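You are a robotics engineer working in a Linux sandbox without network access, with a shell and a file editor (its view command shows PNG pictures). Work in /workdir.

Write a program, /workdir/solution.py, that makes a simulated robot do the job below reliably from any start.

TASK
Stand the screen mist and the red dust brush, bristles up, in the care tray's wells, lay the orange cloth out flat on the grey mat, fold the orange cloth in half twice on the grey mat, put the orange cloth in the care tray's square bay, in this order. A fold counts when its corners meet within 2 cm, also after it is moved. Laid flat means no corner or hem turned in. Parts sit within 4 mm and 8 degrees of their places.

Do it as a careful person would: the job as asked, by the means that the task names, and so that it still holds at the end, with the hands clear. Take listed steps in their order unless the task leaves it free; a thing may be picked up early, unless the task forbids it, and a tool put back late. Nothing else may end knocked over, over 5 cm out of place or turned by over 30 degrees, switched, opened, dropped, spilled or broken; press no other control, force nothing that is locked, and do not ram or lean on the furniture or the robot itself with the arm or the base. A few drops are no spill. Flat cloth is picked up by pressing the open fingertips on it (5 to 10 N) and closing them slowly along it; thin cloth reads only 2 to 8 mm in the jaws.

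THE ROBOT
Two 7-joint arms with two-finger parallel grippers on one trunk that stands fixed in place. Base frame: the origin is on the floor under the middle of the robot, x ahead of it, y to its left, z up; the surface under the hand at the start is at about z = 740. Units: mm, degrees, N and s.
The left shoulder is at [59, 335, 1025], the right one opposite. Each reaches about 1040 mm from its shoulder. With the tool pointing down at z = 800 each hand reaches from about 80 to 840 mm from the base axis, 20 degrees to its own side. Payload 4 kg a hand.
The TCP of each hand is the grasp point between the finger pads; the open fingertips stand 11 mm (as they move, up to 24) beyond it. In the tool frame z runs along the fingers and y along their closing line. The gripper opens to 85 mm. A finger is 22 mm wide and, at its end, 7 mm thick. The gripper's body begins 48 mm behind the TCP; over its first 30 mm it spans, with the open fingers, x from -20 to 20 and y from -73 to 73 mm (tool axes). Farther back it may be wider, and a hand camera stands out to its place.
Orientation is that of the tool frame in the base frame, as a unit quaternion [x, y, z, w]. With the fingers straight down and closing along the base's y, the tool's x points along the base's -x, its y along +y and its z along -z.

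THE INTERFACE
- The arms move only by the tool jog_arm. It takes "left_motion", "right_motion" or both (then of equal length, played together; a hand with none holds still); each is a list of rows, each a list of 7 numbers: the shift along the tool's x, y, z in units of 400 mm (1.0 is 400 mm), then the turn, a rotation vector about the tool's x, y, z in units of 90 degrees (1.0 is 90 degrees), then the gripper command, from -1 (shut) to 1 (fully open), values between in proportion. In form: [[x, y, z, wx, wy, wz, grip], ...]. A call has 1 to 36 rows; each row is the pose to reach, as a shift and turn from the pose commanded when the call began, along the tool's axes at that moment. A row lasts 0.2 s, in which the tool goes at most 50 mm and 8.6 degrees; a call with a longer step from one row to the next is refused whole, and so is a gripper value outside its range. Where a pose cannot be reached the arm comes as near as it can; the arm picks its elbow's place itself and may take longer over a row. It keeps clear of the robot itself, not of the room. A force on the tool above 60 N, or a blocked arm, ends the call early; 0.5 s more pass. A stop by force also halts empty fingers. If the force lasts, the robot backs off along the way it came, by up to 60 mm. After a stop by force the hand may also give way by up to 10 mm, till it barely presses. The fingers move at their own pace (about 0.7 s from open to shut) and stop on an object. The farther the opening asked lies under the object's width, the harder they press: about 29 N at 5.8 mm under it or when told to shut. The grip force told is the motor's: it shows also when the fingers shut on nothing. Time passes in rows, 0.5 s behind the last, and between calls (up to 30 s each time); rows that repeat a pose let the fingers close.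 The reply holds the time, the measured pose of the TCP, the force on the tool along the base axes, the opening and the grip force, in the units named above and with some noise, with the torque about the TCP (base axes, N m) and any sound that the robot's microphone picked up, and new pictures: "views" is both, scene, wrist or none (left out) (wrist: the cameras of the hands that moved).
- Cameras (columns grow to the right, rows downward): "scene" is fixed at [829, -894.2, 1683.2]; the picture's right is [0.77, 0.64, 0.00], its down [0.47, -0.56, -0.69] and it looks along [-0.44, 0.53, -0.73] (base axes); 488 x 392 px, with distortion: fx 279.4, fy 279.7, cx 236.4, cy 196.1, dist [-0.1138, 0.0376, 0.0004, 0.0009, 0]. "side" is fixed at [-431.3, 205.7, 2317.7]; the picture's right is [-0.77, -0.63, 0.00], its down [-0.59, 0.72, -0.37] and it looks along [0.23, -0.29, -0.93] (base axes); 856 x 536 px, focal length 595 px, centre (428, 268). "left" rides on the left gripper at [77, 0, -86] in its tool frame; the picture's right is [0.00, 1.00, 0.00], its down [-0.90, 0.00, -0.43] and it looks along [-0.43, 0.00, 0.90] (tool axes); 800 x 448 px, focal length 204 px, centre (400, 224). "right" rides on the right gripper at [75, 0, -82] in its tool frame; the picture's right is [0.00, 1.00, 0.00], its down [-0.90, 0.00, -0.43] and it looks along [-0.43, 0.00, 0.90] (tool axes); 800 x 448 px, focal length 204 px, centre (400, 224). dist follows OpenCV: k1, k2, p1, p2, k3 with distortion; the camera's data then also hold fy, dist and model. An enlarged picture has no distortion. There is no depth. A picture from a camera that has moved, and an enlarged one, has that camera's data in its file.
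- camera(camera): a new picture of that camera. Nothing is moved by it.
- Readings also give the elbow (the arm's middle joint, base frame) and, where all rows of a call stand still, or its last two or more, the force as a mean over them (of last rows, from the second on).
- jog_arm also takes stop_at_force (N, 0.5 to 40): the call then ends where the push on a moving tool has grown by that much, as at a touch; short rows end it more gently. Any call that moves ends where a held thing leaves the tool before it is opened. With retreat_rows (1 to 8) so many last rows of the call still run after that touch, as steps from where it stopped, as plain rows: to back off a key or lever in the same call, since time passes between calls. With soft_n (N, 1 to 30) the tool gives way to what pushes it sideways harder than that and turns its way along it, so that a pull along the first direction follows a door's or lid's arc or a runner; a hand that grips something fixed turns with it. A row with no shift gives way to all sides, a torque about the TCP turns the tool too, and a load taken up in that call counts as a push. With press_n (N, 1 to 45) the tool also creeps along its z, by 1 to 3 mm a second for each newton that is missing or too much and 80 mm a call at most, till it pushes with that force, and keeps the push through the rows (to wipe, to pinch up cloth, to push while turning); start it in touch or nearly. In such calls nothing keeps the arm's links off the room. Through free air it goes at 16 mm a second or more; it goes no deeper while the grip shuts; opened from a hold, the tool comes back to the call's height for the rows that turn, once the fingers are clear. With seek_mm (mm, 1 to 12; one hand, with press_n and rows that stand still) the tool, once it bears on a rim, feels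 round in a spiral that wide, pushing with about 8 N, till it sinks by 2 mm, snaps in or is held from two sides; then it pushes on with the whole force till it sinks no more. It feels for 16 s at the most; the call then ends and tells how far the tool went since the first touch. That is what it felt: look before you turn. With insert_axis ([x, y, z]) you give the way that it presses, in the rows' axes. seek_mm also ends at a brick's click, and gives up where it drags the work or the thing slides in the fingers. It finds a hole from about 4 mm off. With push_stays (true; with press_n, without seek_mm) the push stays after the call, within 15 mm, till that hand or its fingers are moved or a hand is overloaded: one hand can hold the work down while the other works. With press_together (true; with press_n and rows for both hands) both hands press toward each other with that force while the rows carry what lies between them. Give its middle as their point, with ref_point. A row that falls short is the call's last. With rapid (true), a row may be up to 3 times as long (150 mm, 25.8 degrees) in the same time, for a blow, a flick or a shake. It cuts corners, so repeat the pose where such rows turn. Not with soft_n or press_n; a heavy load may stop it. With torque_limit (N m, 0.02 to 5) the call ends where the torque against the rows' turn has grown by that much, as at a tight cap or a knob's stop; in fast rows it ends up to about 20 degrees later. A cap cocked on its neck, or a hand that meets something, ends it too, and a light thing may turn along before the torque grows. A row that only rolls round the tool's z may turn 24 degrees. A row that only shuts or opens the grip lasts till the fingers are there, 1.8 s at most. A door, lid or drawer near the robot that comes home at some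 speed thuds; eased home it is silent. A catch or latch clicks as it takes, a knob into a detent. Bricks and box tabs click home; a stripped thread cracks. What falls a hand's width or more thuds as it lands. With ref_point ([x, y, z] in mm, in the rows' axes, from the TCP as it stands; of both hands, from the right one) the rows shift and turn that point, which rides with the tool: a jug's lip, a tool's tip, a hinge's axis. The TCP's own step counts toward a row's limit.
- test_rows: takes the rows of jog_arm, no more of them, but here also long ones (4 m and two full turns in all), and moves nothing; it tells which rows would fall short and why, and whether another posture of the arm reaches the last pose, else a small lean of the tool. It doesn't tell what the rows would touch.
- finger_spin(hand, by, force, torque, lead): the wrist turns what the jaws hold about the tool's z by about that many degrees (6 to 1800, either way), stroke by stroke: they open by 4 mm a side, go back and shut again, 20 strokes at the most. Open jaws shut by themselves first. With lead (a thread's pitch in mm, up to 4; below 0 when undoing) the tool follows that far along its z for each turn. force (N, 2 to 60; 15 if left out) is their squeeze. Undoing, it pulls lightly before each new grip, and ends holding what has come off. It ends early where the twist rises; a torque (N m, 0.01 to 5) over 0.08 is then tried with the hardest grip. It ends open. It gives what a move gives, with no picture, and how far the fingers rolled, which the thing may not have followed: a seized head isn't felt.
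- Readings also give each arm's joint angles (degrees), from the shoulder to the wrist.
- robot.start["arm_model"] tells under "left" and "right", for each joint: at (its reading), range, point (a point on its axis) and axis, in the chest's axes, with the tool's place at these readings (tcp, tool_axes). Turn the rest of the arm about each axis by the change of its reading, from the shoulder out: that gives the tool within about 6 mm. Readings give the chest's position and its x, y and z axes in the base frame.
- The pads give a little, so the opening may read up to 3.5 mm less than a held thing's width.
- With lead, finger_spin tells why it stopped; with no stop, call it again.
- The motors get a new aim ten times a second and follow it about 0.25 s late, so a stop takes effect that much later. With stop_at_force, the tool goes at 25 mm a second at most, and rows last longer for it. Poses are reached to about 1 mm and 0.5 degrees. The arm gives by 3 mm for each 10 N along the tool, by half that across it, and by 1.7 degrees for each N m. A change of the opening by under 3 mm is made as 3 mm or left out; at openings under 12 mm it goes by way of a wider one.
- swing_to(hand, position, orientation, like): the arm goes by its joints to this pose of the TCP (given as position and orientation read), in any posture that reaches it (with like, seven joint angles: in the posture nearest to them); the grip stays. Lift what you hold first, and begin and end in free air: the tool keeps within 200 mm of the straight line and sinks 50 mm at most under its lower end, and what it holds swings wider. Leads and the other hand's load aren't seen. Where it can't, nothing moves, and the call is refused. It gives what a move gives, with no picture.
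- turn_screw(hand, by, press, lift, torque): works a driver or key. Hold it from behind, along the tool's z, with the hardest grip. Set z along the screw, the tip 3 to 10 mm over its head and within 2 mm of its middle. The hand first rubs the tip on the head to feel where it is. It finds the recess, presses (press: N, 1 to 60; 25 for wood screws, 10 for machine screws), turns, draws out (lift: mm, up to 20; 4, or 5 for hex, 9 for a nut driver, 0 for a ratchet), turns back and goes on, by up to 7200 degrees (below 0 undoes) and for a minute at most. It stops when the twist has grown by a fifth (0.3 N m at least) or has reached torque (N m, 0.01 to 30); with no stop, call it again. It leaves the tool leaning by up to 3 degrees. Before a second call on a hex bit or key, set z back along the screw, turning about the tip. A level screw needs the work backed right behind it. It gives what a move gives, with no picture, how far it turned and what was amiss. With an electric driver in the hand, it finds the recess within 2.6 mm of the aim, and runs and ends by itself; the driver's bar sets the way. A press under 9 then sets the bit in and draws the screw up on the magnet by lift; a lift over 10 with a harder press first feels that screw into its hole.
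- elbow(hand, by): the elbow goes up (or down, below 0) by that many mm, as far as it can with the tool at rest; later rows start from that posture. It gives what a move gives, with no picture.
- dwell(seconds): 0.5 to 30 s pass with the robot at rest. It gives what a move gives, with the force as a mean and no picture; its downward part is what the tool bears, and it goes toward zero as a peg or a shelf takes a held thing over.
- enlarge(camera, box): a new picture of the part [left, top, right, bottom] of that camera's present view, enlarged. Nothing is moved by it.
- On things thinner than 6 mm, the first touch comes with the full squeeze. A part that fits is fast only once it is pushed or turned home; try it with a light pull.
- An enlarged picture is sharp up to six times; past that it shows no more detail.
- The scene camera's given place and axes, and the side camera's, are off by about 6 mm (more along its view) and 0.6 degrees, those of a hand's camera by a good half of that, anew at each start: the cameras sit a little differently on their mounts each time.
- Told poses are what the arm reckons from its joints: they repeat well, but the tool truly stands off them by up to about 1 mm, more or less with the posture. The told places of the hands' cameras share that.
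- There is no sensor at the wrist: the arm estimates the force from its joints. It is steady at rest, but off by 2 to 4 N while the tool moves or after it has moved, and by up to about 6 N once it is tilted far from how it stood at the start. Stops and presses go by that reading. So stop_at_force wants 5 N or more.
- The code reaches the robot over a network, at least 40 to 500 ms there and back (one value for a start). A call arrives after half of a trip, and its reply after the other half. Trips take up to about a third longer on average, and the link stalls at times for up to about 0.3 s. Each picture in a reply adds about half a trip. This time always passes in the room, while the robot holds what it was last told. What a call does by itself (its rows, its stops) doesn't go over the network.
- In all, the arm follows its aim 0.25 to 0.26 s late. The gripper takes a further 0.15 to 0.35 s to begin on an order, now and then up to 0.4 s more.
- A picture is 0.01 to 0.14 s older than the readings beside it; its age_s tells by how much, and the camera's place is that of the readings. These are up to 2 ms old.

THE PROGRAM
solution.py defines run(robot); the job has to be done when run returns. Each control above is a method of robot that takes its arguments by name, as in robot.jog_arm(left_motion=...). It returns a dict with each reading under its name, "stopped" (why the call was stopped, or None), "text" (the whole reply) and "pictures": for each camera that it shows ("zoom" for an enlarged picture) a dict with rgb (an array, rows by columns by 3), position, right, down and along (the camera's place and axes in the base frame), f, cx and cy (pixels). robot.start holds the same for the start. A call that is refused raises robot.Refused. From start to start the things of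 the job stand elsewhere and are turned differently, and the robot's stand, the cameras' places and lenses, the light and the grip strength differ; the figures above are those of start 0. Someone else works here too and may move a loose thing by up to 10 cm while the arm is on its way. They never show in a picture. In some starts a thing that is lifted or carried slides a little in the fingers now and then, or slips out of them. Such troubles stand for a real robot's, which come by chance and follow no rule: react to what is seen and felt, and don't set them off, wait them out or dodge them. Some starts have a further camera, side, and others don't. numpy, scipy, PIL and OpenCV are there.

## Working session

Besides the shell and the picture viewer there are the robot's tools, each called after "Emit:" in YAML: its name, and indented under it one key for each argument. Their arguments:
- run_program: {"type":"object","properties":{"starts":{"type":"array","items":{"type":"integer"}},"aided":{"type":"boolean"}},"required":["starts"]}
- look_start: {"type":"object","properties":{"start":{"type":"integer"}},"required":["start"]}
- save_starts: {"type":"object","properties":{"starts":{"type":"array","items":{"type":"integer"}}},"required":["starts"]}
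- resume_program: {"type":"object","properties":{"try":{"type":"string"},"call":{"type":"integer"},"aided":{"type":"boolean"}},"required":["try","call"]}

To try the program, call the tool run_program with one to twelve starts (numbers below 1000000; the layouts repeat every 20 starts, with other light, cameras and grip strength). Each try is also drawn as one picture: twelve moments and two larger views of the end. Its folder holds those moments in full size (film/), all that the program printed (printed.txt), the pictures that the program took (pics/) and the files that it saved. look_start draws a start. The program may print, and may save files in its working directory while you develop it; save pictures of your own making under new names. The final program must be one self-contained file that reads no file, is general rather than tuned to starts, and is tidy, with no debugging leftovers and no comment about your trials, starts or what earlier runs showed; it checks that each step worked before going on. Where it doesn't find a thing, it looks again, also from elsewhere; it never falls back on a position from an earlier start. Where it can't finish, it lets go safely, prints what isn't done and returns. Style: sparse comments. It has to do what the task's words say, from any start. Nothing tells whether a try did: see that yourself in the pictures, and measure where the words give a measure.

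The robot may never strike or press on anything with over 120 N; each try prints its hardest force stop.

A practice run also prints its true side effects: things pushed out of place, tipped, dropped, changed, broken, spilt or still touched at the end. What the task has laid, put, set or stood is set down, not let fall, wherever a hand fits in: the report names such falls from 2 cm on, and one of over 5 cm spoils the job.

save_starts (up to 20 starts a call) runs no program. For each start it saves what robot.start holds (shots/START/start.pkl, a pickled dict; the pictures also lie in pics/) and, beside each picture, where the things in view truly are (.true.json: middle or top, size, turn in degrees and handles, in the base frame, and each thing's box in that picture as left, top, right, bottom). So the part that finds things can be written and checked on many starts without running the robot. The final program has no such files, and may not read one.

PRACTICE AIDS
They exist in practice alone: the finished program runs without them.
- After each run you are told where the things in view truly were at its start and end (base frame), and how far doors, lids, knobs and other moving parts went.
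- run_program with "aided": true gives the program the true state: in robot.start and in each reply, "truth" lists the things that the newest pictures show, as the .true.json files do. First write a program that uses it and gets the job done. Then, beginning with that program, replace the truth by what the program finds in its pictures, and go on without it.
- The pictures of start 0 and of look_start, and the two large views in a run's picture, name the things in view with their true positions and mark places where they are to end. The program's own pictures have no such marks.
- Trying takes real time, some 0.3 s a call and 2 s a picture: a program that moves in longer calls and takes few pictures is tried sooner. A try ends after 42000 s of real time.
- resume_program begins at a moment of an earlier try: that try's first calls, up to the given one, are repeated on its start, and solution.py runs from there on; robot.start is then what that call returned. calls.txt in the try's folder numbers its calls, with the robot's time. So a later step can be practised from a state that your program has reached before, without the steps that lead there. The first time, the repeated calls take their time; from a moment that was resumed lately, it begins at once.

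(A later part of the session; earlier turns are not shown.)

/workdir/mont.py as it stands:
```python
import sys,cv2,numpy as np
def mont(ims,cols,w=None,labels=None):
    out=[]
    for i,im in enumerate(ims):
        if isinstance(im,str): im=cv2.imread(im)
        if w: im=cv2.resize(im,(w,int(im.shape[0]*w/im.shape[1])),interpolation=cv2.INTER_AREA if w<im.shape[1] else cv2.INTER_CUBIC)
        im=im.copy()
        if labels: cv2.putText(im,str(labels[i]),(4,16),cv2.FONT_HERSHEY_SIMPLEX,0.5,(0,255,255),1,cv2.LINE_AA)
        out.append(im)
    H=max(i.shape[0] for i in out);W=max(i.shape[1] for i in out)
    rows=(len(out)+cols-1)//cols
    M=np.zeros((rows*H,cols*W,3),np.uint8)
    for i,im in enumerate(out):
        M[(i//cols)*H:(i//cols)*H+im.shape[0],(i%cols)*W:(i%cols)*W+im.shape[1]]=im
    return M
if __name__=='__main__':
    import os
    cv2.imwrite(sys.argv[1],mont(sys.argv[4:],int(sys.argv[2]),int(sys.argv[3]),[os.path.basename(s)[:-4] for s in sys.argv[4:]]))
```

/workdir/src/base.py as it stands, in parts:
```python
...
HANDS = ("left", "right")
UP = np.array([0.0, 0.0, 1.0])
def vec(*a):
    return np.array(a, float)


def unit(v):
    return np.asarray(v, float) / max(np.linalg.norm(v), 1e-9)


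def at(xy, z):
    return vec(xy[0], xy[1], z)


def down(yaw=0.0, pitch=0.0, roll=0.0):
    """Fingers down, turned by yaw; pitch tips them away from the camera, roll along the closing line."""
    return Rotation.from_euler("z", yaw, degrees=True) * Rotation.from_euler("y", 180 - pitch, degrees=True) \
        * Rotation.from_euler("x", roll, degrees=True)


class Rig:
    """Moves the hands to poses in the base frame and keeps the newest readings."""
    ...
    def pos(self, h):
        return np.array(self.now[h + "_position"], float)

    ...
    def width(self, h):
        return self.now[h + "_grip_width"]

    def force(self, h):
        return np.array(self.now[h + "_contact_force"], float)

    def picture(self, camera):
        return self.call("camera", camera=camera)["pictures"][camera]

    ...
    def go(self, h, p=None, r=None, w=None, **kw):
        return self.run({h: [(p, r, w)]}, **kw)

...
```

Emit:
run_program:
  starts: [0]
  aided: true

```text
start 0: the program ran to its end; ended at 17 s after 9 calls; force stops 0; side effects: none; picture: runs/002_start0/film.png
truly, at the start (base frame, mm): screen mist middle [516.0, 294.0, 785.0], turned -87.0 degrees; red dust brush middle [508.0, 224.0, 768.0], turned 44.0 degrees; orange cloth middle [555.0, -303.0, 762.0], its own corners [[553.0, -313.0, 741.0], [534.0, -404.0, 741.0], [555.0, -283.0, 808.0], [616.0, -231.0, 741.0]], 27% lying open; grey mat top [668.0, -45.0, 740.0], turned -90.0 degrees; care tray's square bay top [657.0, 265.0, 744.0], turned -90.0 degrees; care tray middle [688.0, 265.0, 755.0], turned -90.0 degrees; white charging lead middle [767.0, -410.0, 742.0]
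truly, at the end (base frame, mm): screen mist middle [516.0, 295.0, 785.0], turned -87.0 degrees; red dust brush middle [508.0, 224.0, 768.0], turned 44.0 degrees; orange cloth middle [555.0, -303.0, 762.0], its own corners [[553.0, -313.0, 741.0], [534.0, -404.0, 741.0], [555.0, -283.0, 808.0], [616.0, -231.0, 741.0]], 27% lying open; grey mat top [668.0, -45.0, 740.0], turned -90.0 degrees; care tray's square bay top [657.0, 265.0, 744.0], turned -90.0 degrees; white charging lead middle [767.0, -410.0, 742.0]; black charging lead middle [768.0, -534.0, 742.0]; care tray middle [688.0, 265.0, 755.0], turned -90.0 degrees; small flat plug middle [866.0, -384.0, 744.0], turned -90.0 degrees; wide plug middle [867.0, -436.0, 744.0], turned -90.0 degrees; round pin plug middle [870.0, -508.0, 744.0], turned -90.0 degrees
que: [0.06, 0.26, 0.18]
right_grip_width: 85.1
right_grip_force: 0.0
right_joint angles: [-18.3, 56.6, -55.3, 62.8, 34.0, 98.5, 150.4]
right_elbow: [388.1, -447.2, 1261.1]
left joints allow a turn about the tool's z of: [0.0, -350.0]
chest position: [0.1, 0.1, 1025.0]
chest axes: [[1.0, 0.0, 0.0], [0.0, 1.0, 0.0], [0.0, 0.0, 1.0]]
time_s: 13.6
left_position: [431.7, 259.4, 821.5]
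left_orientation: [-0.002, 0.969, -0.002, 0.246]
left_contact_force: [1.9, 1.4, 1.7]
left_ft_torque: [-0.32, 0.34, 0.01]
left_grip_width: 85.1
left_grip_force: 0.1
left_joint angles: [26.5, 25.8, 12.3, 145.0, -7.7, -17.9, 171.1]
left_elbow: [227.9, 252.9, 1403.1]
left hand out of reach, approached as far as the arm can: row 9 (row 9: joint 4 at its end (1 is at the shoulder); short by 20.0 mm and 2.0 degrees)
right_position: [545.1, -290.0, 923.0]
right_orientation: [0.0, 0.983, -0.002, -0.181]
right_contact_force: [1.1, 0.3, -0.4]
right_ft_torque: [-0.01, 0.26, 0.13]
right_grip_width: 85.1
right_grip_force: 0.0
right_joint angles: [-18.3, 56.6, -55.3, 62.8, 34.0, 98.5, 150.4]
right_elbow: [388.1, -447.2, 1261.1]
left joints allow a turn about the tool's z of: [40.0, -360.0]
chest position: [0.1, 0.1, 1025.0]
chest axes: [[1.0, 0.0, 0.0], [0.0, 1.0, 0.0], [0.0, 0.0, 1.0]]
time_s: 16.8
left_position: [411.8, 258.7, 999.7]
left_orientation: [0.0, 1.0, 0.001, -0.001]
left_contact_force: [0.4, 0.9, 0.9]
left_ft_torque: [-0.26, 0.11, 0.21]
left_grip_width: 0.0
left_grip_force: 22.9
left_joint angles: [21.7, 9.9, 12.3, 104.7, -2.2, 65.8, 171.3]
left_elbow: [131.1, 307.9, 1439.2]
right_position: [545.1, -290.0, 922.9]
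right_orientation: [0.001, 0.983, -0.001, -0.181]
right_contact_force: [1.9, 0.5, -0.5]
right_ft_torque: [-0.04, 0.33, 0.07]
right_grip_width: 85.1
right_grip_force: 0.1
right_joint angles: [-18.3, 56.6, -55.3, 62.8, 34.0, 98.5, 150.4]
right_elbow: [388.1, -447.2, 1261.1]
left joints allow a turn about the tool's z of: [0.0, -360.0]
chest position: [0.1, 0.1, 1025.0]
chest axes: [[1.0, 0.0, 0.0], [0.0, 1.0, 0.0], [0.0, 0.0, 1.0]] dict_keys(['stopped', 'text', 'time_s', 'left_position', 'left_orientation', 'left_contact_force', 'left_ft_torque', 'left_grip_width', 'left_grip_force', 'left_joint angles', 'left_elbow', 'right_position', 'right_orientation', 'right_contact_force', 'right_ft_torque', 'right_grip_width', 'right_grip_force', 'right_joint angles', 'right_elbow', "left joints allow a turn about the tool's z of", 'chest position', 'chest axes', 'truth', 'pictures'])
```

```bash
cd /workdir; ls -R runs; head -c 5000 runs/002_start0/printed.txt; cat runs/002_start0/calls.txt | cut -c1-300
```

```text
runs:
002_start0

runs/002_start0:
calls.txt
film
film.png
pics
printed.txt
solution.py

runs/002_start0/film:
00_0s.png
01_0s.png
02_5s.png
03_5s.png
04_5s.png
05_5s.png
06_14s.png
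07_14s.png
08_14s.png
09_14s.png
10_17s.png
11_17s.png

runs/002_start0/pics:
000_left.json
000_left.png
000_right.json
000_right.png
000_scene.json
000_scene.png
000_side.json
000_side.png
001_left.json
001_left.png
001_right.json
001_right.png
002_zoom.json
002_zoom.png
003_zoom.json
003_zoom.png
004_left.json
004_left.png
006_left.json
006_left.png
007_zoom.json
007_zoom.png
008_left.json
008_left.png
010_zoom.json
010_zoom.png
011_left.json
011_left.png
[{'name': 'screen mist', 'centre': [516.0, 294.0, 785.0], 'size': [38.0, 38.0, 91.0], 'yaw': -87.0, 'tilt': 0, 'foot_top_z': [740.0, 831.0]}, {'name': 'red dust brush', 'centre': [508.0, 224.0, 768.0], 'size': [26.0, 25.0, 56.0], 'yaw': 44.0, 'tilt': 0, 'foot_top_z': [740.0, 796.0]}, {'name': 'orange cloth', 'centre': [555.0, -303.0, 762.0], 'corners': [[481.0, -362.0, 751.0], [534.0, -404.0, 741.0], [635.0, -234.0, 752.0], [518.0, -209.0, 767.0]], 'top_z': 808.0, 'own_corners': [[553.0, -313.0, 741.0], [534.0, -404.0, 741.0], [555.0, -283.0, 808.0], [616.0, -231.0, 741.0]], 'lies_open': 0.27}, {'name': 'grey mat', 'top': [668.0, -45.0, 740.0], 'size': [400.0, 380.0], 'yaw': -90.0}, {'name': "care tray's square bay", 'top': [657.0, 265.0, 744.0], 'size': [190.0, 190.0], 'yaw': -90.0}, {'name': 'care tray', 'centre': [688.0, 265.0, 755.0], 'size': [200.0, 262.0, 30.0], 'yaw': -90.0, 'tilt': 0, 'foot_top_z': [740.0, 770.0]}, {'name': 'white charging lead', 'centre': [767.0, -410.0, 742.0], 'corners': [[711.0, -387.0, 742.0], [714.0, -437.0, 742.0], [847.0, -436.0, 744.0], [847.0, -384.0, 744.0]], 'top_z': 744.0}]
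time_s: 2.5
left_position: [669.7, 250.8, 925.3]
left_orientation: [0.0, 0.989, 0.001, -0.149]
left_contact_force: [0.0, 0.3, 1.1]
left_ft_torque: [-0.22, -0.02, 0.04]
left_grip_width: 85.1
left_grip_force: 0.2
left_joint angles: [4.3, 71.4, -31.7, 9.9, 27.4, 117.1, 169.5]
left_elbow: [456.9, 307.0, 1162.0]
left hand out of reach, approached as far as the arm can: row 5 (row 5: joint 6 at its end (1 is at the shoulder); short by 39.0 mm and 4.0 degrees)
right_position: [545.3, -289.6, 923.4]
right_orientation: [0.001, 0.984, 0.0, -0.181]
right_contact_force: [1.6, -0.5, -0.5]
right_ft_torque: [0.0, 0.22, 0.1]
right_grip_width: 85.1
right_grip_force: 0.2
right_joint angles: [-18.3, 56.5, -55.4, 62.7, 33.9, 98.5, 150.4]
right_elbow: [388.1, -447.2, 1261.1]
left joints allow a turn about the tool's z of: [0.0, -340.0]
right joints allow a turn about the tool's z of: [360.0, -40.0]
chest position: [0.2, 0.2, 1025.0]
chest axes: [[1.0, 0.0, -0.0001], [0.0, 1.0, -0.0001], [0.0001, 0.0001, 1.0]] 6.636957168579102
{'position': array([ 620.9,  251.7, 1029.9]), 'right': array([ 6.e-04,  1.e+00, -2.e-04]), 'down': array([ 9.895e-01, -6.000e-04,  1.440e-01]), 'along': array([ 1.440e-01, -3.000e-04, -9.896e-01]), 'f': 572.7, 'cx': 400.0, 'cy': 235.2, 'age_s': 0.118, 'rgb': (448, 800, 3)}
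{'position': array([ 503.9, -289.9, 1026.4]), 'right': array([ 0.0017,  1.    , -0.0047]), 'down': array([ 0.9969, -0.0013,  0.0788]), 'along': array([ 0.0788, -0.0049, -0.9969]), 'f': 352.4, 'cx': 400.0, 'cy': 248.1, 'age_s': 0.114, 'rgb': (448, 800, 3)}
time_s: 8.4
left_position: [781.2, 264.4, 852.1]
left_orientation: [-0.001, 1.0, 0.001, 0.003]
left_contact_force: [0.2, -0.2, 0.5]
left_ft_torque: [-0.01, 0.03, -0.09]
left_grip_width: 85.1
left_grip_force: 0.1
left_joint angles: [5.0, 79.0, -18.1, 1.5, 18.1, 99.2, 174.5]
left_elbow: [472.0, 300.1, 1107.0]
left hand out of reach, approached as far as the arm can: row 1 (row 1: joint 4, 7 at its end (1 is at the shoulder); short by 12.0 mm and 0.0 degrees)
right_position: [545.1, -290.1, 922.9]
right_orientation: [0.001, 0.983, -0.001, -0.182]
right_contact_force: [1.2, -0.4, -1.2]
right_ft_torque: [0.06, 0.26, 0.18]
right_grip_width: 85.1
right_grip_force: 0.0
right_joint angles: [-18.3, 56.6, -55.3, 62.8, 34.0, 98.5, 150.4]
right_elbow: [388.1, -447.2, 1261.1]
left joints allow a turn about the tool's z of: [0.0, -350.0]
chest position: [0.1, 0.1, 1025.0]
chest axes: [[1.0, 0.0, 0.0], [0.0, 1.0, 0.0], [0.0, 0.0, 1.0]]
time_s: 13.6
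left_position: [431.7, 259.4, 821.5]
left_orientation: [-0.002, 0.969, -0.002, 0.246]
left_contact_force: [1.9, 1.4, 1.7]
left_ft_torque: [-0.32, 0.34, 0.01]
left_grip_width: 85.1
left_grip_force: 0.1
left_joint angles: [26.5, 25.8, 12.3, 145.0, -7.7, -17.9, 171.1]
left_elbow: [227.9, 252.9, 1403.1]
left hand out of reach, approached as far as the arm can: row 9 (row 9: joint 4 at its end (1 is at the shoulder); short by 20.0 mm and 2.0 degrees)
right_position: [545.1, -290.0, 923.0]
right_orientation: [0.0, 0.983, -0.002, -0.181]
right_contact_force: [1.1, 0.3, -0.4]
right_ft_torque: [-0.01, 0.26, 0.13]
right_grip_width: 85.1
right_grip_force: 0.0
right_joint angles: [-18.3, 56.6, -55.3, 62.8, 34.0, 98.5, 150.4]
right_elbow: [388.1, -447.2, 1261.1]
left joints allow a turn about the tool's z of: [40.0, -360.0]
chest position: [0.1, 0.1, 1025.0]
chest axes: [[1.0, 0.0, 0.0], [0.0, 1.0, 0.0], [0.0, 0.0, 1.0]]
time_s: 16.8
left_position: [411.8, 258.7, 999.7]
left_orientation: [0.0, 1.0, 0.001, -0.001]
left_contact_force: [0.4, 0.9, 0.9]
left_ft_torque: [-0.26, 0.11, 0.21]
left_grip_width: 0.0
left_grip_force: 22.9
left_joint angles: [21.7, 9.9, 12.3, 104.7, -2.2, 65.8, 171.3]
left_elbow: [131.1, 307.9, 1439.2]
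right_position: [545.1, -290.0, 922.9]
right_orientation: [0.001, 0.983, -0.001, -0.181]
right_contact_force: [1.9, 0.5, -0.5]
right_ft_torque:1 2.5 s jog_arm
2 2.8 s enlarge
3 2.9 s enlarge
4 5.2 s jog_arm
5 8.4 s jog_arm
6 8.5 s enlarge
7 13.6 s jog_arm
8 13.8 s enlarge
9 16.8 s jog_arm
```

```bash
cd /workdir/runs/002_start0/pics; python3 /workdir/mont.py /workdir/tmp/a.png 2 800 001_left.png 001_right.png 002_zoom.png 003_zoom.png 004_left.png 006_left.png; python3 /workdir/mont.py /workdir/tmp/b.png 2 800 007_zoom.png 008_left.png 010_zoom.png 011_left.png
```

```text
(no output)
```

View /workdir/tmp/a.png

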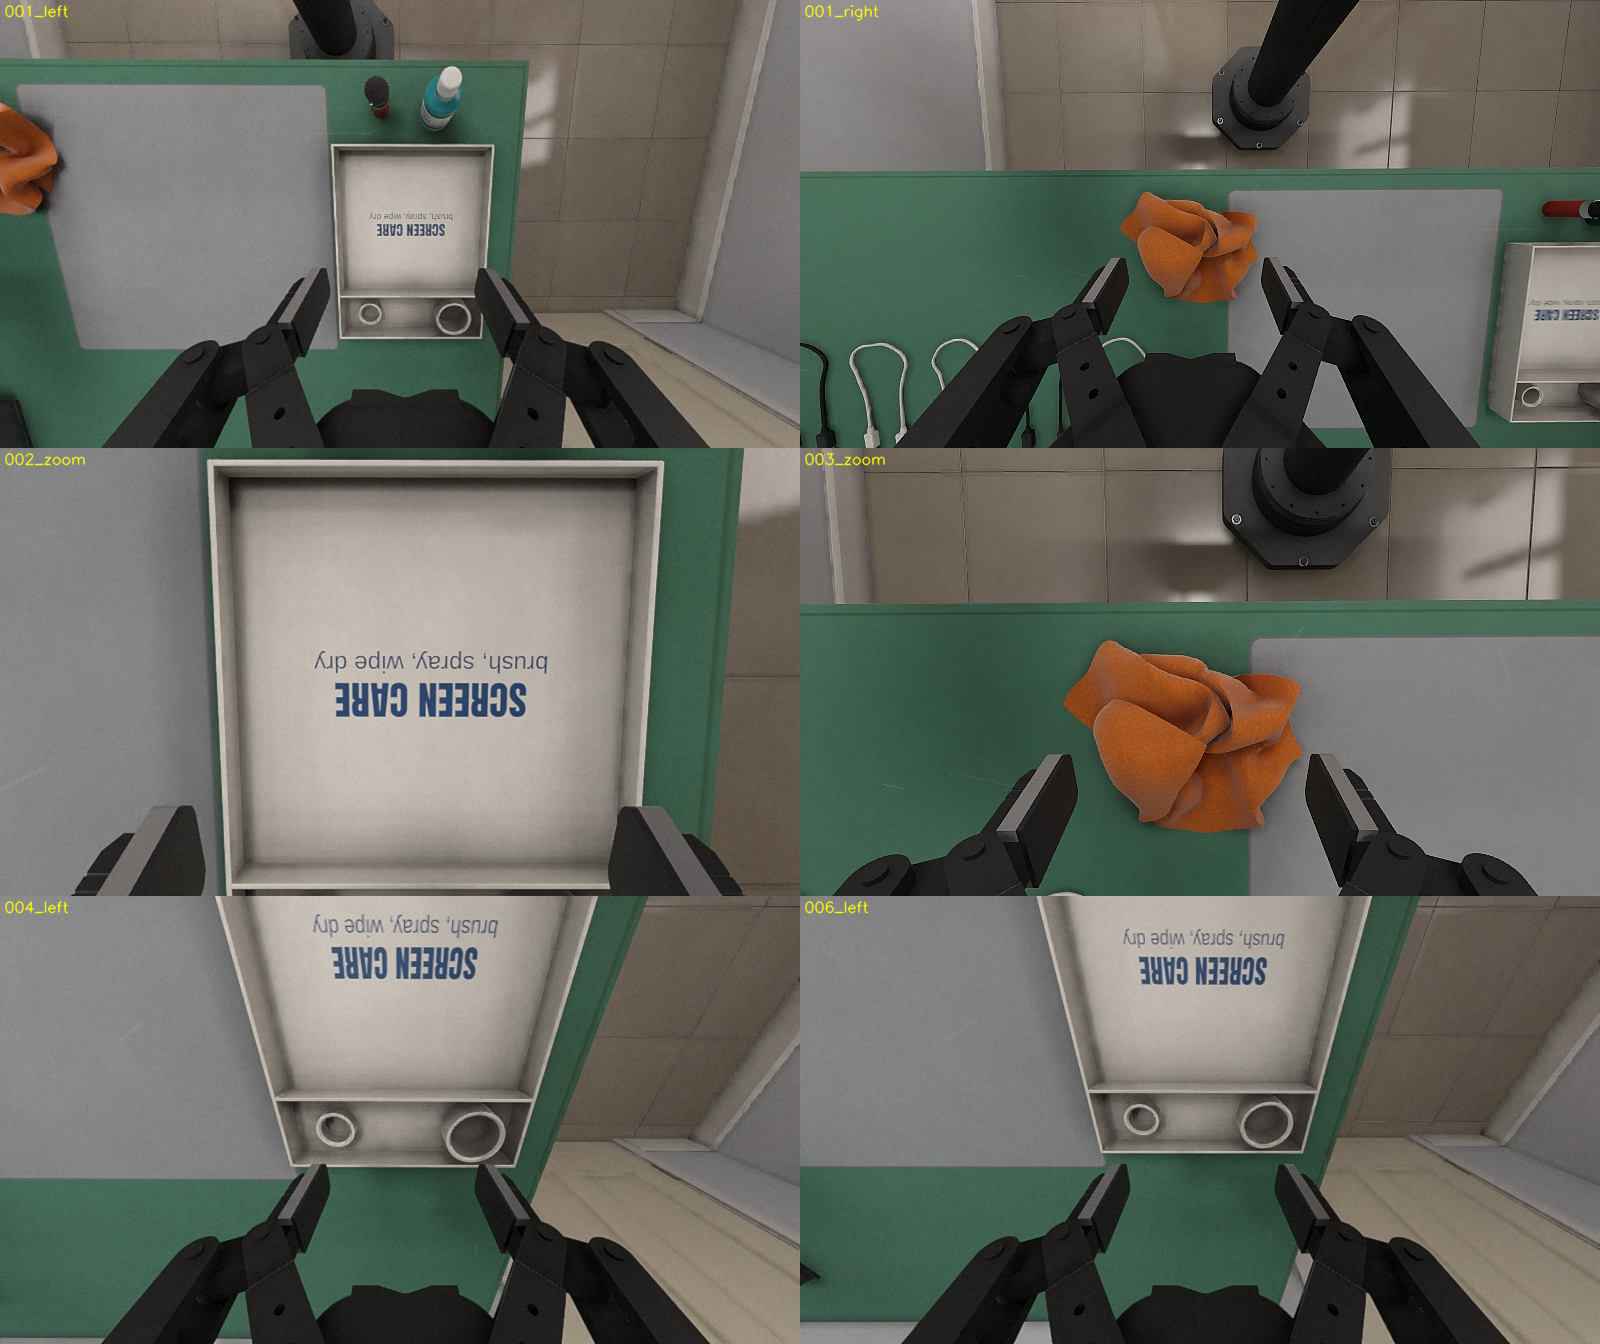

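View /workdir/tmp/b.png

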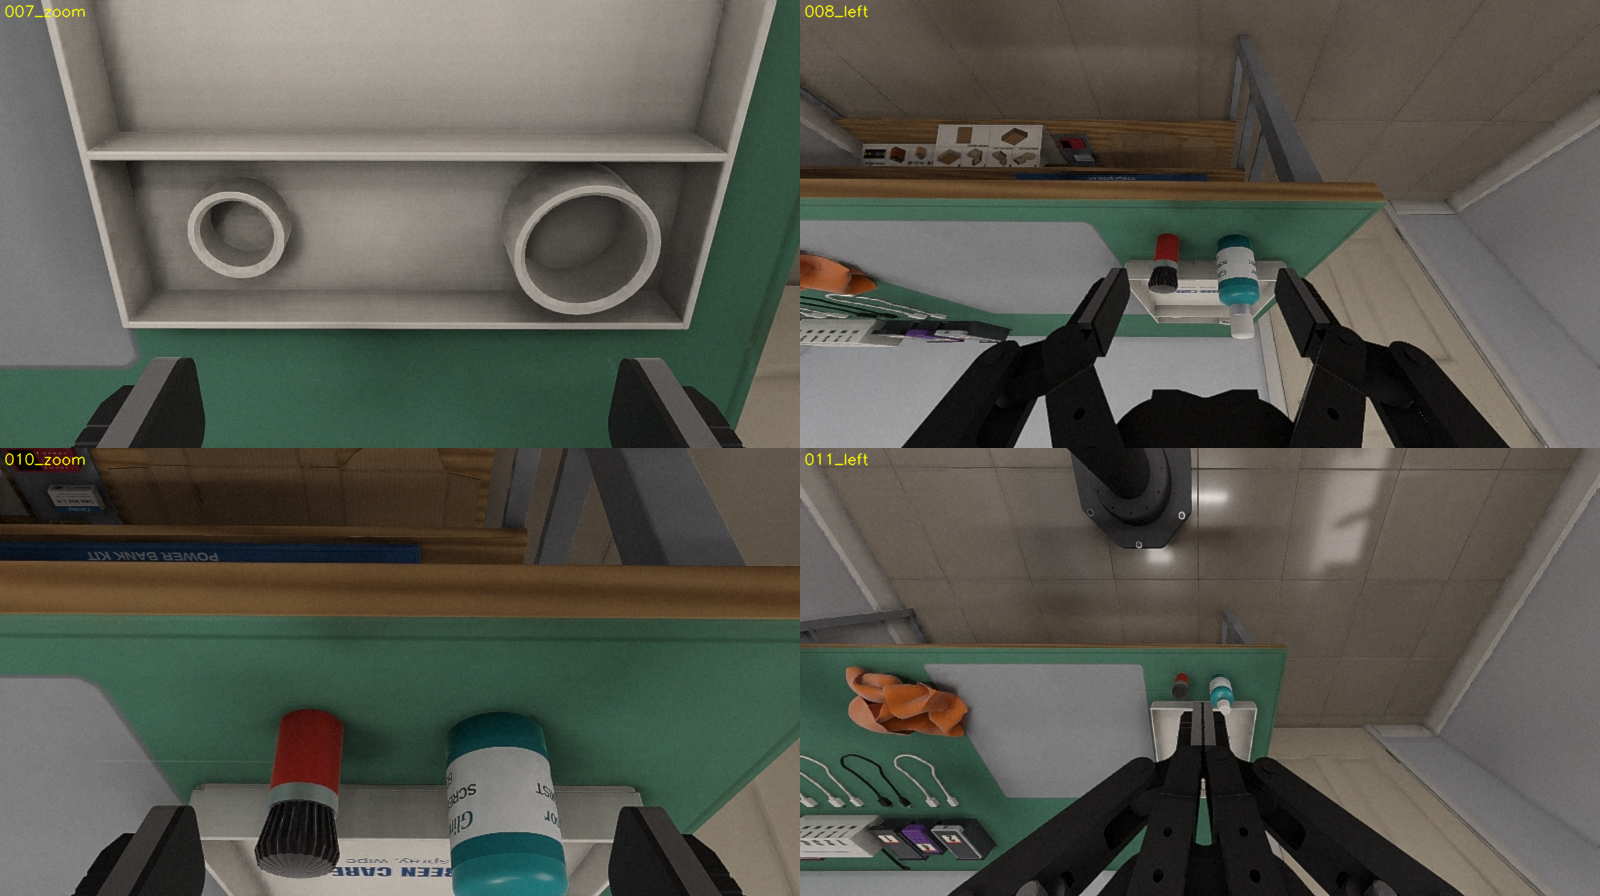

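```bash
cd /workdir; cat > src/dev.py <<'E'

import time as _time
def cloth_truth(g):
    for t in g.now.get('truth') or []:
        if t['name'] == 'orange cloth':
            return t
def rep(g, tag):
    t = cloth_truth(g)
    print(f"[{tag}] t={g.now['time_s']} real={_time.time()-T0:.0f}", 'stop:', g.now.get('stopped'))
    for h in HANDS:
        print('    ', h, g.pos(h), 'w', g.width(h), 'F', g.force(h), 'j', g.now[h+'_joint angles'])
    if t: print('     cloth', t.get('own_corners'), t.get('lies_open'), t.get('top_z'))
    for l in g.now.get('text','').split('\n'):
        if 'reach' in l or 'sound' in l or 'left the' in l: print('     !!', l)
T0=_time.time()
def tip(w):
    return 24 - 57 + np.sqrt(57 ** 2 - (w / 2 - 6) ** 2)
def look(eye_target, eye, updir=UP):
    pass
def pinch(g, pts, w0=36, f=7, n=8, table=740):
    g.run({h: [(at(p, table + 70), r, w0)] for h, (p, r) in pts.items()})
    def low(r):
        z = r.apply([0,0,1]); x = r.apply([1,0,0])
        return z*tip(w0) + np.sign(-x[2])*x*11*(abs(x[2])>0.05)
    g.run({h: [(at(p, table + 5) - low(r), r, w0)] for h, (p, r) in pts.items()}, step=20)
    g.run({h: [(None, None, w0)] for h in pts}, hold=5, press_n=f)
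    rep(g,'pressed')
    g.run({h: [(None, None, w) for w in np.linspace(w0, 0, n)] for h in pts}, hold=3, press_n=f)
    rep(g,'shut')
E
cat > src/exp2.py <<'E'

def run(robot):
    g = Rig(robot)
    c = np.array(cloth_truth(g)['own_corners'])
    cen = np.array(cloth_truth(g)['centre'])
    p = c[1][:2] + unit(cen[:2]-c[1][:2])*15
    g.go('right', at(p,900), down(-90), 36)
    pinch(g, {'right': (p, down(-90))})
    g.picture('right'); 
    g.go('right', g.pos('right')+[0,0,60], step=20, views='wrist'); rep(g,'lift')
    g.run({'right':[(at(p,1000),),(vec(560,-100,1230),down(-90,20))], 'left':[(vec(500,220,1000),),(vec(480,180,1000),down(90,-60))]}, step=30, hold=3, views='both'); rep(g,'hang')
    g.picture('side')
E
cat src/base.py src/dev.py src/exp2.py > solution.py
```

```text
(no output)
```

Emit:
run_program:
  starts: [0,1,2]
  aided: true

```text
start 0: the program ran to its end; ended at 19 s after 9 calls; force stops 0; side effects: none; picture: runs/003_start0/film.png
truly, at the start (base frame, mm): screen mist middle [516.0, 294.0, 785.0], turned -87.0 degrees; red dust brush middle [508.0, 224.0, 768.0], turned 44.0 degrees; orange cloth middle [555.0, -303.0, 762.0], its own corners [[553.0, -313.0, 741.0], [534.0, -404.0, 741.0], [555.0, -283.0, 808.0], [616.0, -231.0, 741.0]], 27% lying open; grey mat top [668.0, -45.0, 740.0], turned -90.0 degrees; care tray's square bay top [657.0, 265.0, 744.0], turned -90.0 degrees; care tray middle [688.0, 265.0, 755.0], turned -90.0 degrees; white charging lead middle [767.0, -410.0, 742.0]
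truly, at the end (base frame, mm): screen mist middle [516.0, 294.0, 785.0], turned -87.0 degrees; red dust brush middle [508.0, 224.0, 768.0], turned 44.0 degrees; orange cloth middle [556.0, -303.0, 761.0], its own corners [[559.0, -312.0, 741.0], [542.0, -408.0, 741.0], [559.0, -283.0, 807.0], [616.0, -231.0, 741.0]], 26% lying open; grey mat top [668.0, -45.0, 740.0], turned -90.0 degrees; care tray's square bay top [657.0, 265.0, 744.0], turned -90.0 degrees; care tray middle [688.0, 265.0, 755.0], turned -90.0 degrees
[pressed] t=7.2 real=29 stop: None
     left [496.4 220.6 982.7] w 85.1 F [0.3 0.6 0.5] j [-13.6, 28.2, -42.1, 89.4, 19.7, 69.9, 148.0]
     right [ 537.1 -389.5  763.8] w 36.3 F [-0.3  0.2  7.9] j [-24.5, 48.3, -27.9, 98.3, 32.2, 41.5, 69.8]
     cloth [[553.0, -313.0, 741.0], [534.0, -404.0, 741.0], [555.0, -283.0, 808.0], [616.0, -231.0, 741.0]] 0.26 808.0
[shut] t=11.6 real=70 stop: None
     left [496.4 220.6 982.8] w 85.1 F [0.4 0.5 0.6] j [-13.6, 28.2, -42.1, 89.4, 19.7, 69.9, 148.0]
     right [ 536.7 -389.6  764.8] w 0.0 F [-2.2 -1.8  7.4] j [-24.8, 48.1, -28.0, 98.7, 32.2, 41.2, 70.0]
     cloth [[559.0, -312.0, 741.0], [541.0, -408.0, 740.0], [558.0, -284.0, 807.0], [616.0, -231.0, 741.0]] 0.26 807.0
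[lift] t=12.9 real=81 stop: stopped in row 3 (right hand): the held thing left the tool; the commanded pose is now the measured one
     left [496.5 220.5 982.7] w 85.1 F [0.  0.3 1. ] j [-13.6, 28.2, -42.1, 89.4, 19.7, 69.9, 148.0]
     right [ 537.  -389.9  806.8] w 0.0 F [-0.9 -1.2 -0.1] j [-26.5, 44.1, -30.8, 97.3, 29.4, 46.6, 72.3]
     cloth [[559.0, -312.0, 741.0], [542.0, -408.0, 741.0], [559.0, -283.0, 807.0], [616.0, -231.0, 741.0]] 0.26 807.0
     !! stopped in row 3 (right hand): the held thing left the tool; the commanded pose is now the measured one
[hang] t=18.2 real=96 stop: None
     left [ 484.3  188.8 1000. ] w 85.1 F [-0.1  0.2  1.5] j [-35.7, 38.3, -40.6, 92.3, -25.9, 69.5, 123.7]
     right [ 554.1 -167.2 1176.1] w 0.0 F [-0.6  1.1 -0.6] j [30.4, 38.0, 14.0, 30.1, 6.9, 117.5, 74.0]
     cloth [[559.0, -312.0, 741.0], [542.0, -408.0, 741.0], [559.0, -283.0, 807.0], [616.0, -231.0, 741.0]] 0.26 807.0
     !! right hand out of reach, approached as far as the arm can: row 18 (row 18: joint 6 at its end (1 is at the shoulder); short by 7.0 mm and 0.0 degrees)

start 1: the program ran to its end; ended at 18 s after 9 calls; force stops 0; side effects: none; picture: runs/003_start1/film.png
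truly, at the start (base frame, mm): screen mist middle [346.0, 287.0, 785.0], turned -65.0 degrees; red dust brush middle [365.0, 223.0, 768.0], turned 102.0 degrees; orange cloth middle [401.0, -263.0, 764.0], its own corners [[405.0, -269.0, 740.0], [388.0, -363.0, 741.0], [408.0, -234.0, 778.0], [436.0, -170.0, 741.0]], 23% lying open; grey mat top [518.0, 5.0, 740.0], turned -90.0 degrees; care tray's square bay top [507.0, 315.0, 744.0], turned -90.0 degrees; white charging lead middle [617.0, -360.0, 742.0]; care tray middle [538.0, 315.0, 755.0], turned -90.0 degrees; small flat plug middle [716.0, -334.0, 744.0], turned -90.0 degrees; wide plug middle [717.0, -386.0, 744.0], turned -90.0 degrees; black charging lead middle [618.0, -484.0, 742.0]
truly, at the end (base frame, mm): screen mist middle [346.0, 287.0, 785.0], turned -65.0 degrees; red dust brush middle [365.0, 223.0, 768.0], turned 102.0 degrees; orange cloth middle [400.0, -263.0, 763.0], its own corners [[405.0, -269.0, 740.0], [390.0, -367.0, 741.0], [408.0, -234.0, 777.0], [436.0, -170.0, 741.0]], 23% lying open; grey mat top [518.0, 5.0, 740.0], turned -90.0 degrees; care tray's square bay top [507.0, 315.0, 744.0], turned -90.0 degrees; care tray middle [538.0, 315.0, 755.0], turned -90.0 degrees
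[pressed] t=7.3 real=29 stop: None
     left [ 422.9  181.4 1081.8] w 85.2 F [-0.5 -0.6 -0.2] j [-5.0, 14.1, -35.2, 86.4, 8.1, 82.1, 149.5]
     right [ 390.7 -348.8  764.3] w 36.8 F [2.2 0.7 6.1] j [-13.3, 35.2, -13.1, 127.8, 23.1, 19.2, 70.6]
     cloth [[405.0, -269.0, 740.0], [388.0, -363.0, 741.0], [408.0, -234.0, 778.0], [436.0, -170.0, 741.0]] 0.23 817.0
[shut] t=10.6 real=56 stop: None
     left [ 422.9  181.3 1081.8] w 85.2 F [-0.5 -0.6 -0.5] j [-5.0, 14.1, -35.2, 86.4, 8.1, 82.1, 149.4]
     right [ 390.1 -348.7  765. ] w 0.0 F [-0.4 -0.4  6.7] j [-13.6, 35.0, -13.5, 127.8, 23.0, 19.5, 70.7]
     cloth [[405.0, -269.0, 740.0], [395.0, -366.0, 740.0], [408.0, -234.0, 777.0], [436.0, -170.0, 741.0]] 0.23 816.0
[lift] t=11.8 real=67 stop: stopped in row 3 (right hand): the held thing left the tool; the commanded pose is now the measured one
     left [ 423.   181.4 1081.8] w 85.2 F [-0.4 -0.6 -0.7] j [-5.0, 14.1, -35.2, 86.4, 8.1, 82.1, 149.5]
     right [ 390.4 -348.4  808.9] w 0.0 F [ 1.4  0.6 -0.6] j [-18.1, 28.7, -19.2, 126.0, 19.3, 28.0, 73.9]
     cloth [[405.0, -269.0, 740.0], [390.0, -367.0, 741.0], [408.0, -234.0, 777.0], [436.0, -170.0, 741.0]] 0.23 816.0
     !! stopped in row 3 (right hand): the held thing left the tool; the commanded pose is now the measured one
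[hang] t=17.4 real=85 stop: None
     left [ 483.3  185.7 1000. ] w 85.2 F [-0.9 -0.1  1. ] j [-31.8, 35.3, -29.9, 96.2, -36.8, 70.3, 128.0]
     right [ 525.3 -151.3 1183.9] w 0.0 F [ 0.   0.5 -0.4] j [29.8, 34.6, 1.7, 34.6, 14.4, 117.5, 67.6]
     cloth [[405.0, -269.0, 740.0], [390.0, -367.0, 741.0], [408.0, -234.0, 777.0], [436.0, -170.0, 741.0]] 0.23 816.0
     !! right hand out of reach, approached as far as the arm can: row 19 (row 19: joint 6 at its end (1 is at the shoulder); short by 24.0 mm and 1.0 degrees)

start 2: the program ran to its end; ended at 21 s after 9 calls; force stops 0; side effects: none; picture: runs/003_start2/film.png
truly, at the start (base frame, mm): screen mist middle [349.0, 353.0, 785.0], turned 64.0 degrees; red dust brush middle [340.0, 220.0, 768.0], turned -126.0 degrees; orange cloth middle [447.0, -240.0, 758.0], its own corners [[448.0, -248.0, 741.0], [458.0, -343.0, 741.0], [440.0, -263.0, 787.0], [493.0, -160.0, 741.0]], 26% lying open; grey mat top [518.0, 5.0, 740.0], turned -90.0 degrees; care tray's square bay top [507.0, 315.0, 744.0], turned -90.0 degrees; care tray middle [538.0, 315.0, 755.0], turned -90.0 degrees; white charging lead middle [617.0, -360.0, 742.0]; small flat plug middle [716.0, -334.0, 744.0], turned -90.0 degrees; wide plug middle [717.0, -386.0, 744.0], turned -90.0 degrees; black charging lead middle [618.0, -484.0, 742.0]
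truly, at the end (base frame, mm): screen mist middle [349.0, 353.0, 785.0], turned 64.0 degrees; red dust brush middle [340.0, 220.0, 768.0], turned -126.0 degrees; orange cloth middle [448.0, -240.0, 757.0], its own corners [[448.0, -248.0, 741.0], [463.0, -347.0, 741.0], [451.0, -285.0, 761.0], [493.0, -160.0, 741.0]], 27% lying open; grey mat top [518.0, 5.0, 740.0], turned -90.0 degrees; care tray's square bay top [507.0, 315.0, 744.0], turned -90.0 degrees; care tray middle [538.0, 315.0, 755.0], turned -90.0 degrees
[pressed] t=7.8 real=29 stop: None
     left [ 492.4  230.8 1057.8] w 85.2 F [0.3 1.1 0.8] j [-1.9, 20.1, -21.5, 81.1, 7.4, 80.1, 160.3]
     right [ 456.7 -328.7  764. ] w 36.4 F [-1.3 -0.6  6.1] j [-11.7, 39.5, -16.6, 115.9, 23.4, 27.4, 67.8]
     cloth [[448.0, -248.0, 741.0], [458.0, -343.0, 741.0], [449.0, -283.0, 762.0], [493.0, -160.0, 741.0]] 0.27 798.0
[shut] t=12.8 real=72 stop: None
     left [ 492.4  230.8 1057.8] w 85.2 F [-0.1  0.4  0.9] j [-1.9, 20.1, -21.5, 81.1, 7.4, 80.1, 160.3]
     right [ 456.9 -328.7  765. ] w 0.0 F [-1.8  0.   8.6] j [-11.7, 39.6, -16.8, 115.4, 23.3, 28.4, 68.1]
     cloth [[448.0, -248.0, 741.0], [463.0, -345.0, 741.0], [451.0, -285.0, 761.0], [493.0, -160.0, 741.0]] 0.27 798.0
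[lift] t=14.8 real=88 stop: None
     left [ 492.5  230.7 1057.7] w 85.2 F [-0.1 -0.8  1.1] j [-1.9, 20.2, -21.5, 81.1, 7.4, 80.1, 160.3]
     right [ 456.9 -329.3  823.8] w 0.0 F [-0.7 -0.9  0.4] j [-15.4, 32.5, -21.7, 113.3, 19.4, 37.6, 71.4]
     cloth [[448.0, -248.0, 741.0], [463.0, -347.0, 741.0], [451.0, -285.0, 761.0], [493.0, -160.0, 741.0]] 0.27 798.0
[hang] t=19.6 real=103 stop: None
     left [ 484.3  189.  1000.6] w 85.2 F [0.9 0.4 0.4] j [-23.2, 33.1, -19.1, 93.1, -37.4, 75.6, 133.9]
     right [ 535.4 -152.4 1176.2] w 0.0 F [0.9 0.  1.2] j [25.9, 36.3, -8.4, 33.5, 20.3, 117.7, 65.3]
     cloth [[448.0, -248.0, 741.0], [463.0, -347.0, 741.0], [451.0, -285.0, 761.0], [493.0, -160.0, 741.0]] 0.27 798.0
     !! right hand out of reach, approached as far as the arm can: row 17 (row 17: joint 6 at its end (1 is at the shoulder); short by 6.0 mm and 0.0 degrees)
```

```bash
cd /workdir/runs; ls 003_start0/pics 003_start0/film; python3 /workdir/mont.py /workdir/tmp/a.png 2 800 $(ls 003_start0/pics/00[1-9]_right.png | head -2) $(ls 003_start1/pics/00[1-9]_right.png | head -2)  $(ls 003_start2/pics/00[1-9]_right.png | head -2)
```

```text
003_start0/film:
00_0s.png
01_0s.png
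02_5s.png
03_5s.png
04_5s.png
05_12s.png
06_12s.png
07_18s.png
08_18s.png
09_18s.png
10_19s.png
11_19s.png

003_start0/pics:
000_left.json
000_left.png
000_right.json
000_right.png
000_scene.json
000_scene.png
000_side.json
000_side.png
008_right.json
008_right.png
009_right.json
009_right.png
010_left.json
010_left.png
010_right.json
010_right.png
010_scene.json
010_scene.png
011_side.json
011_side.png
```

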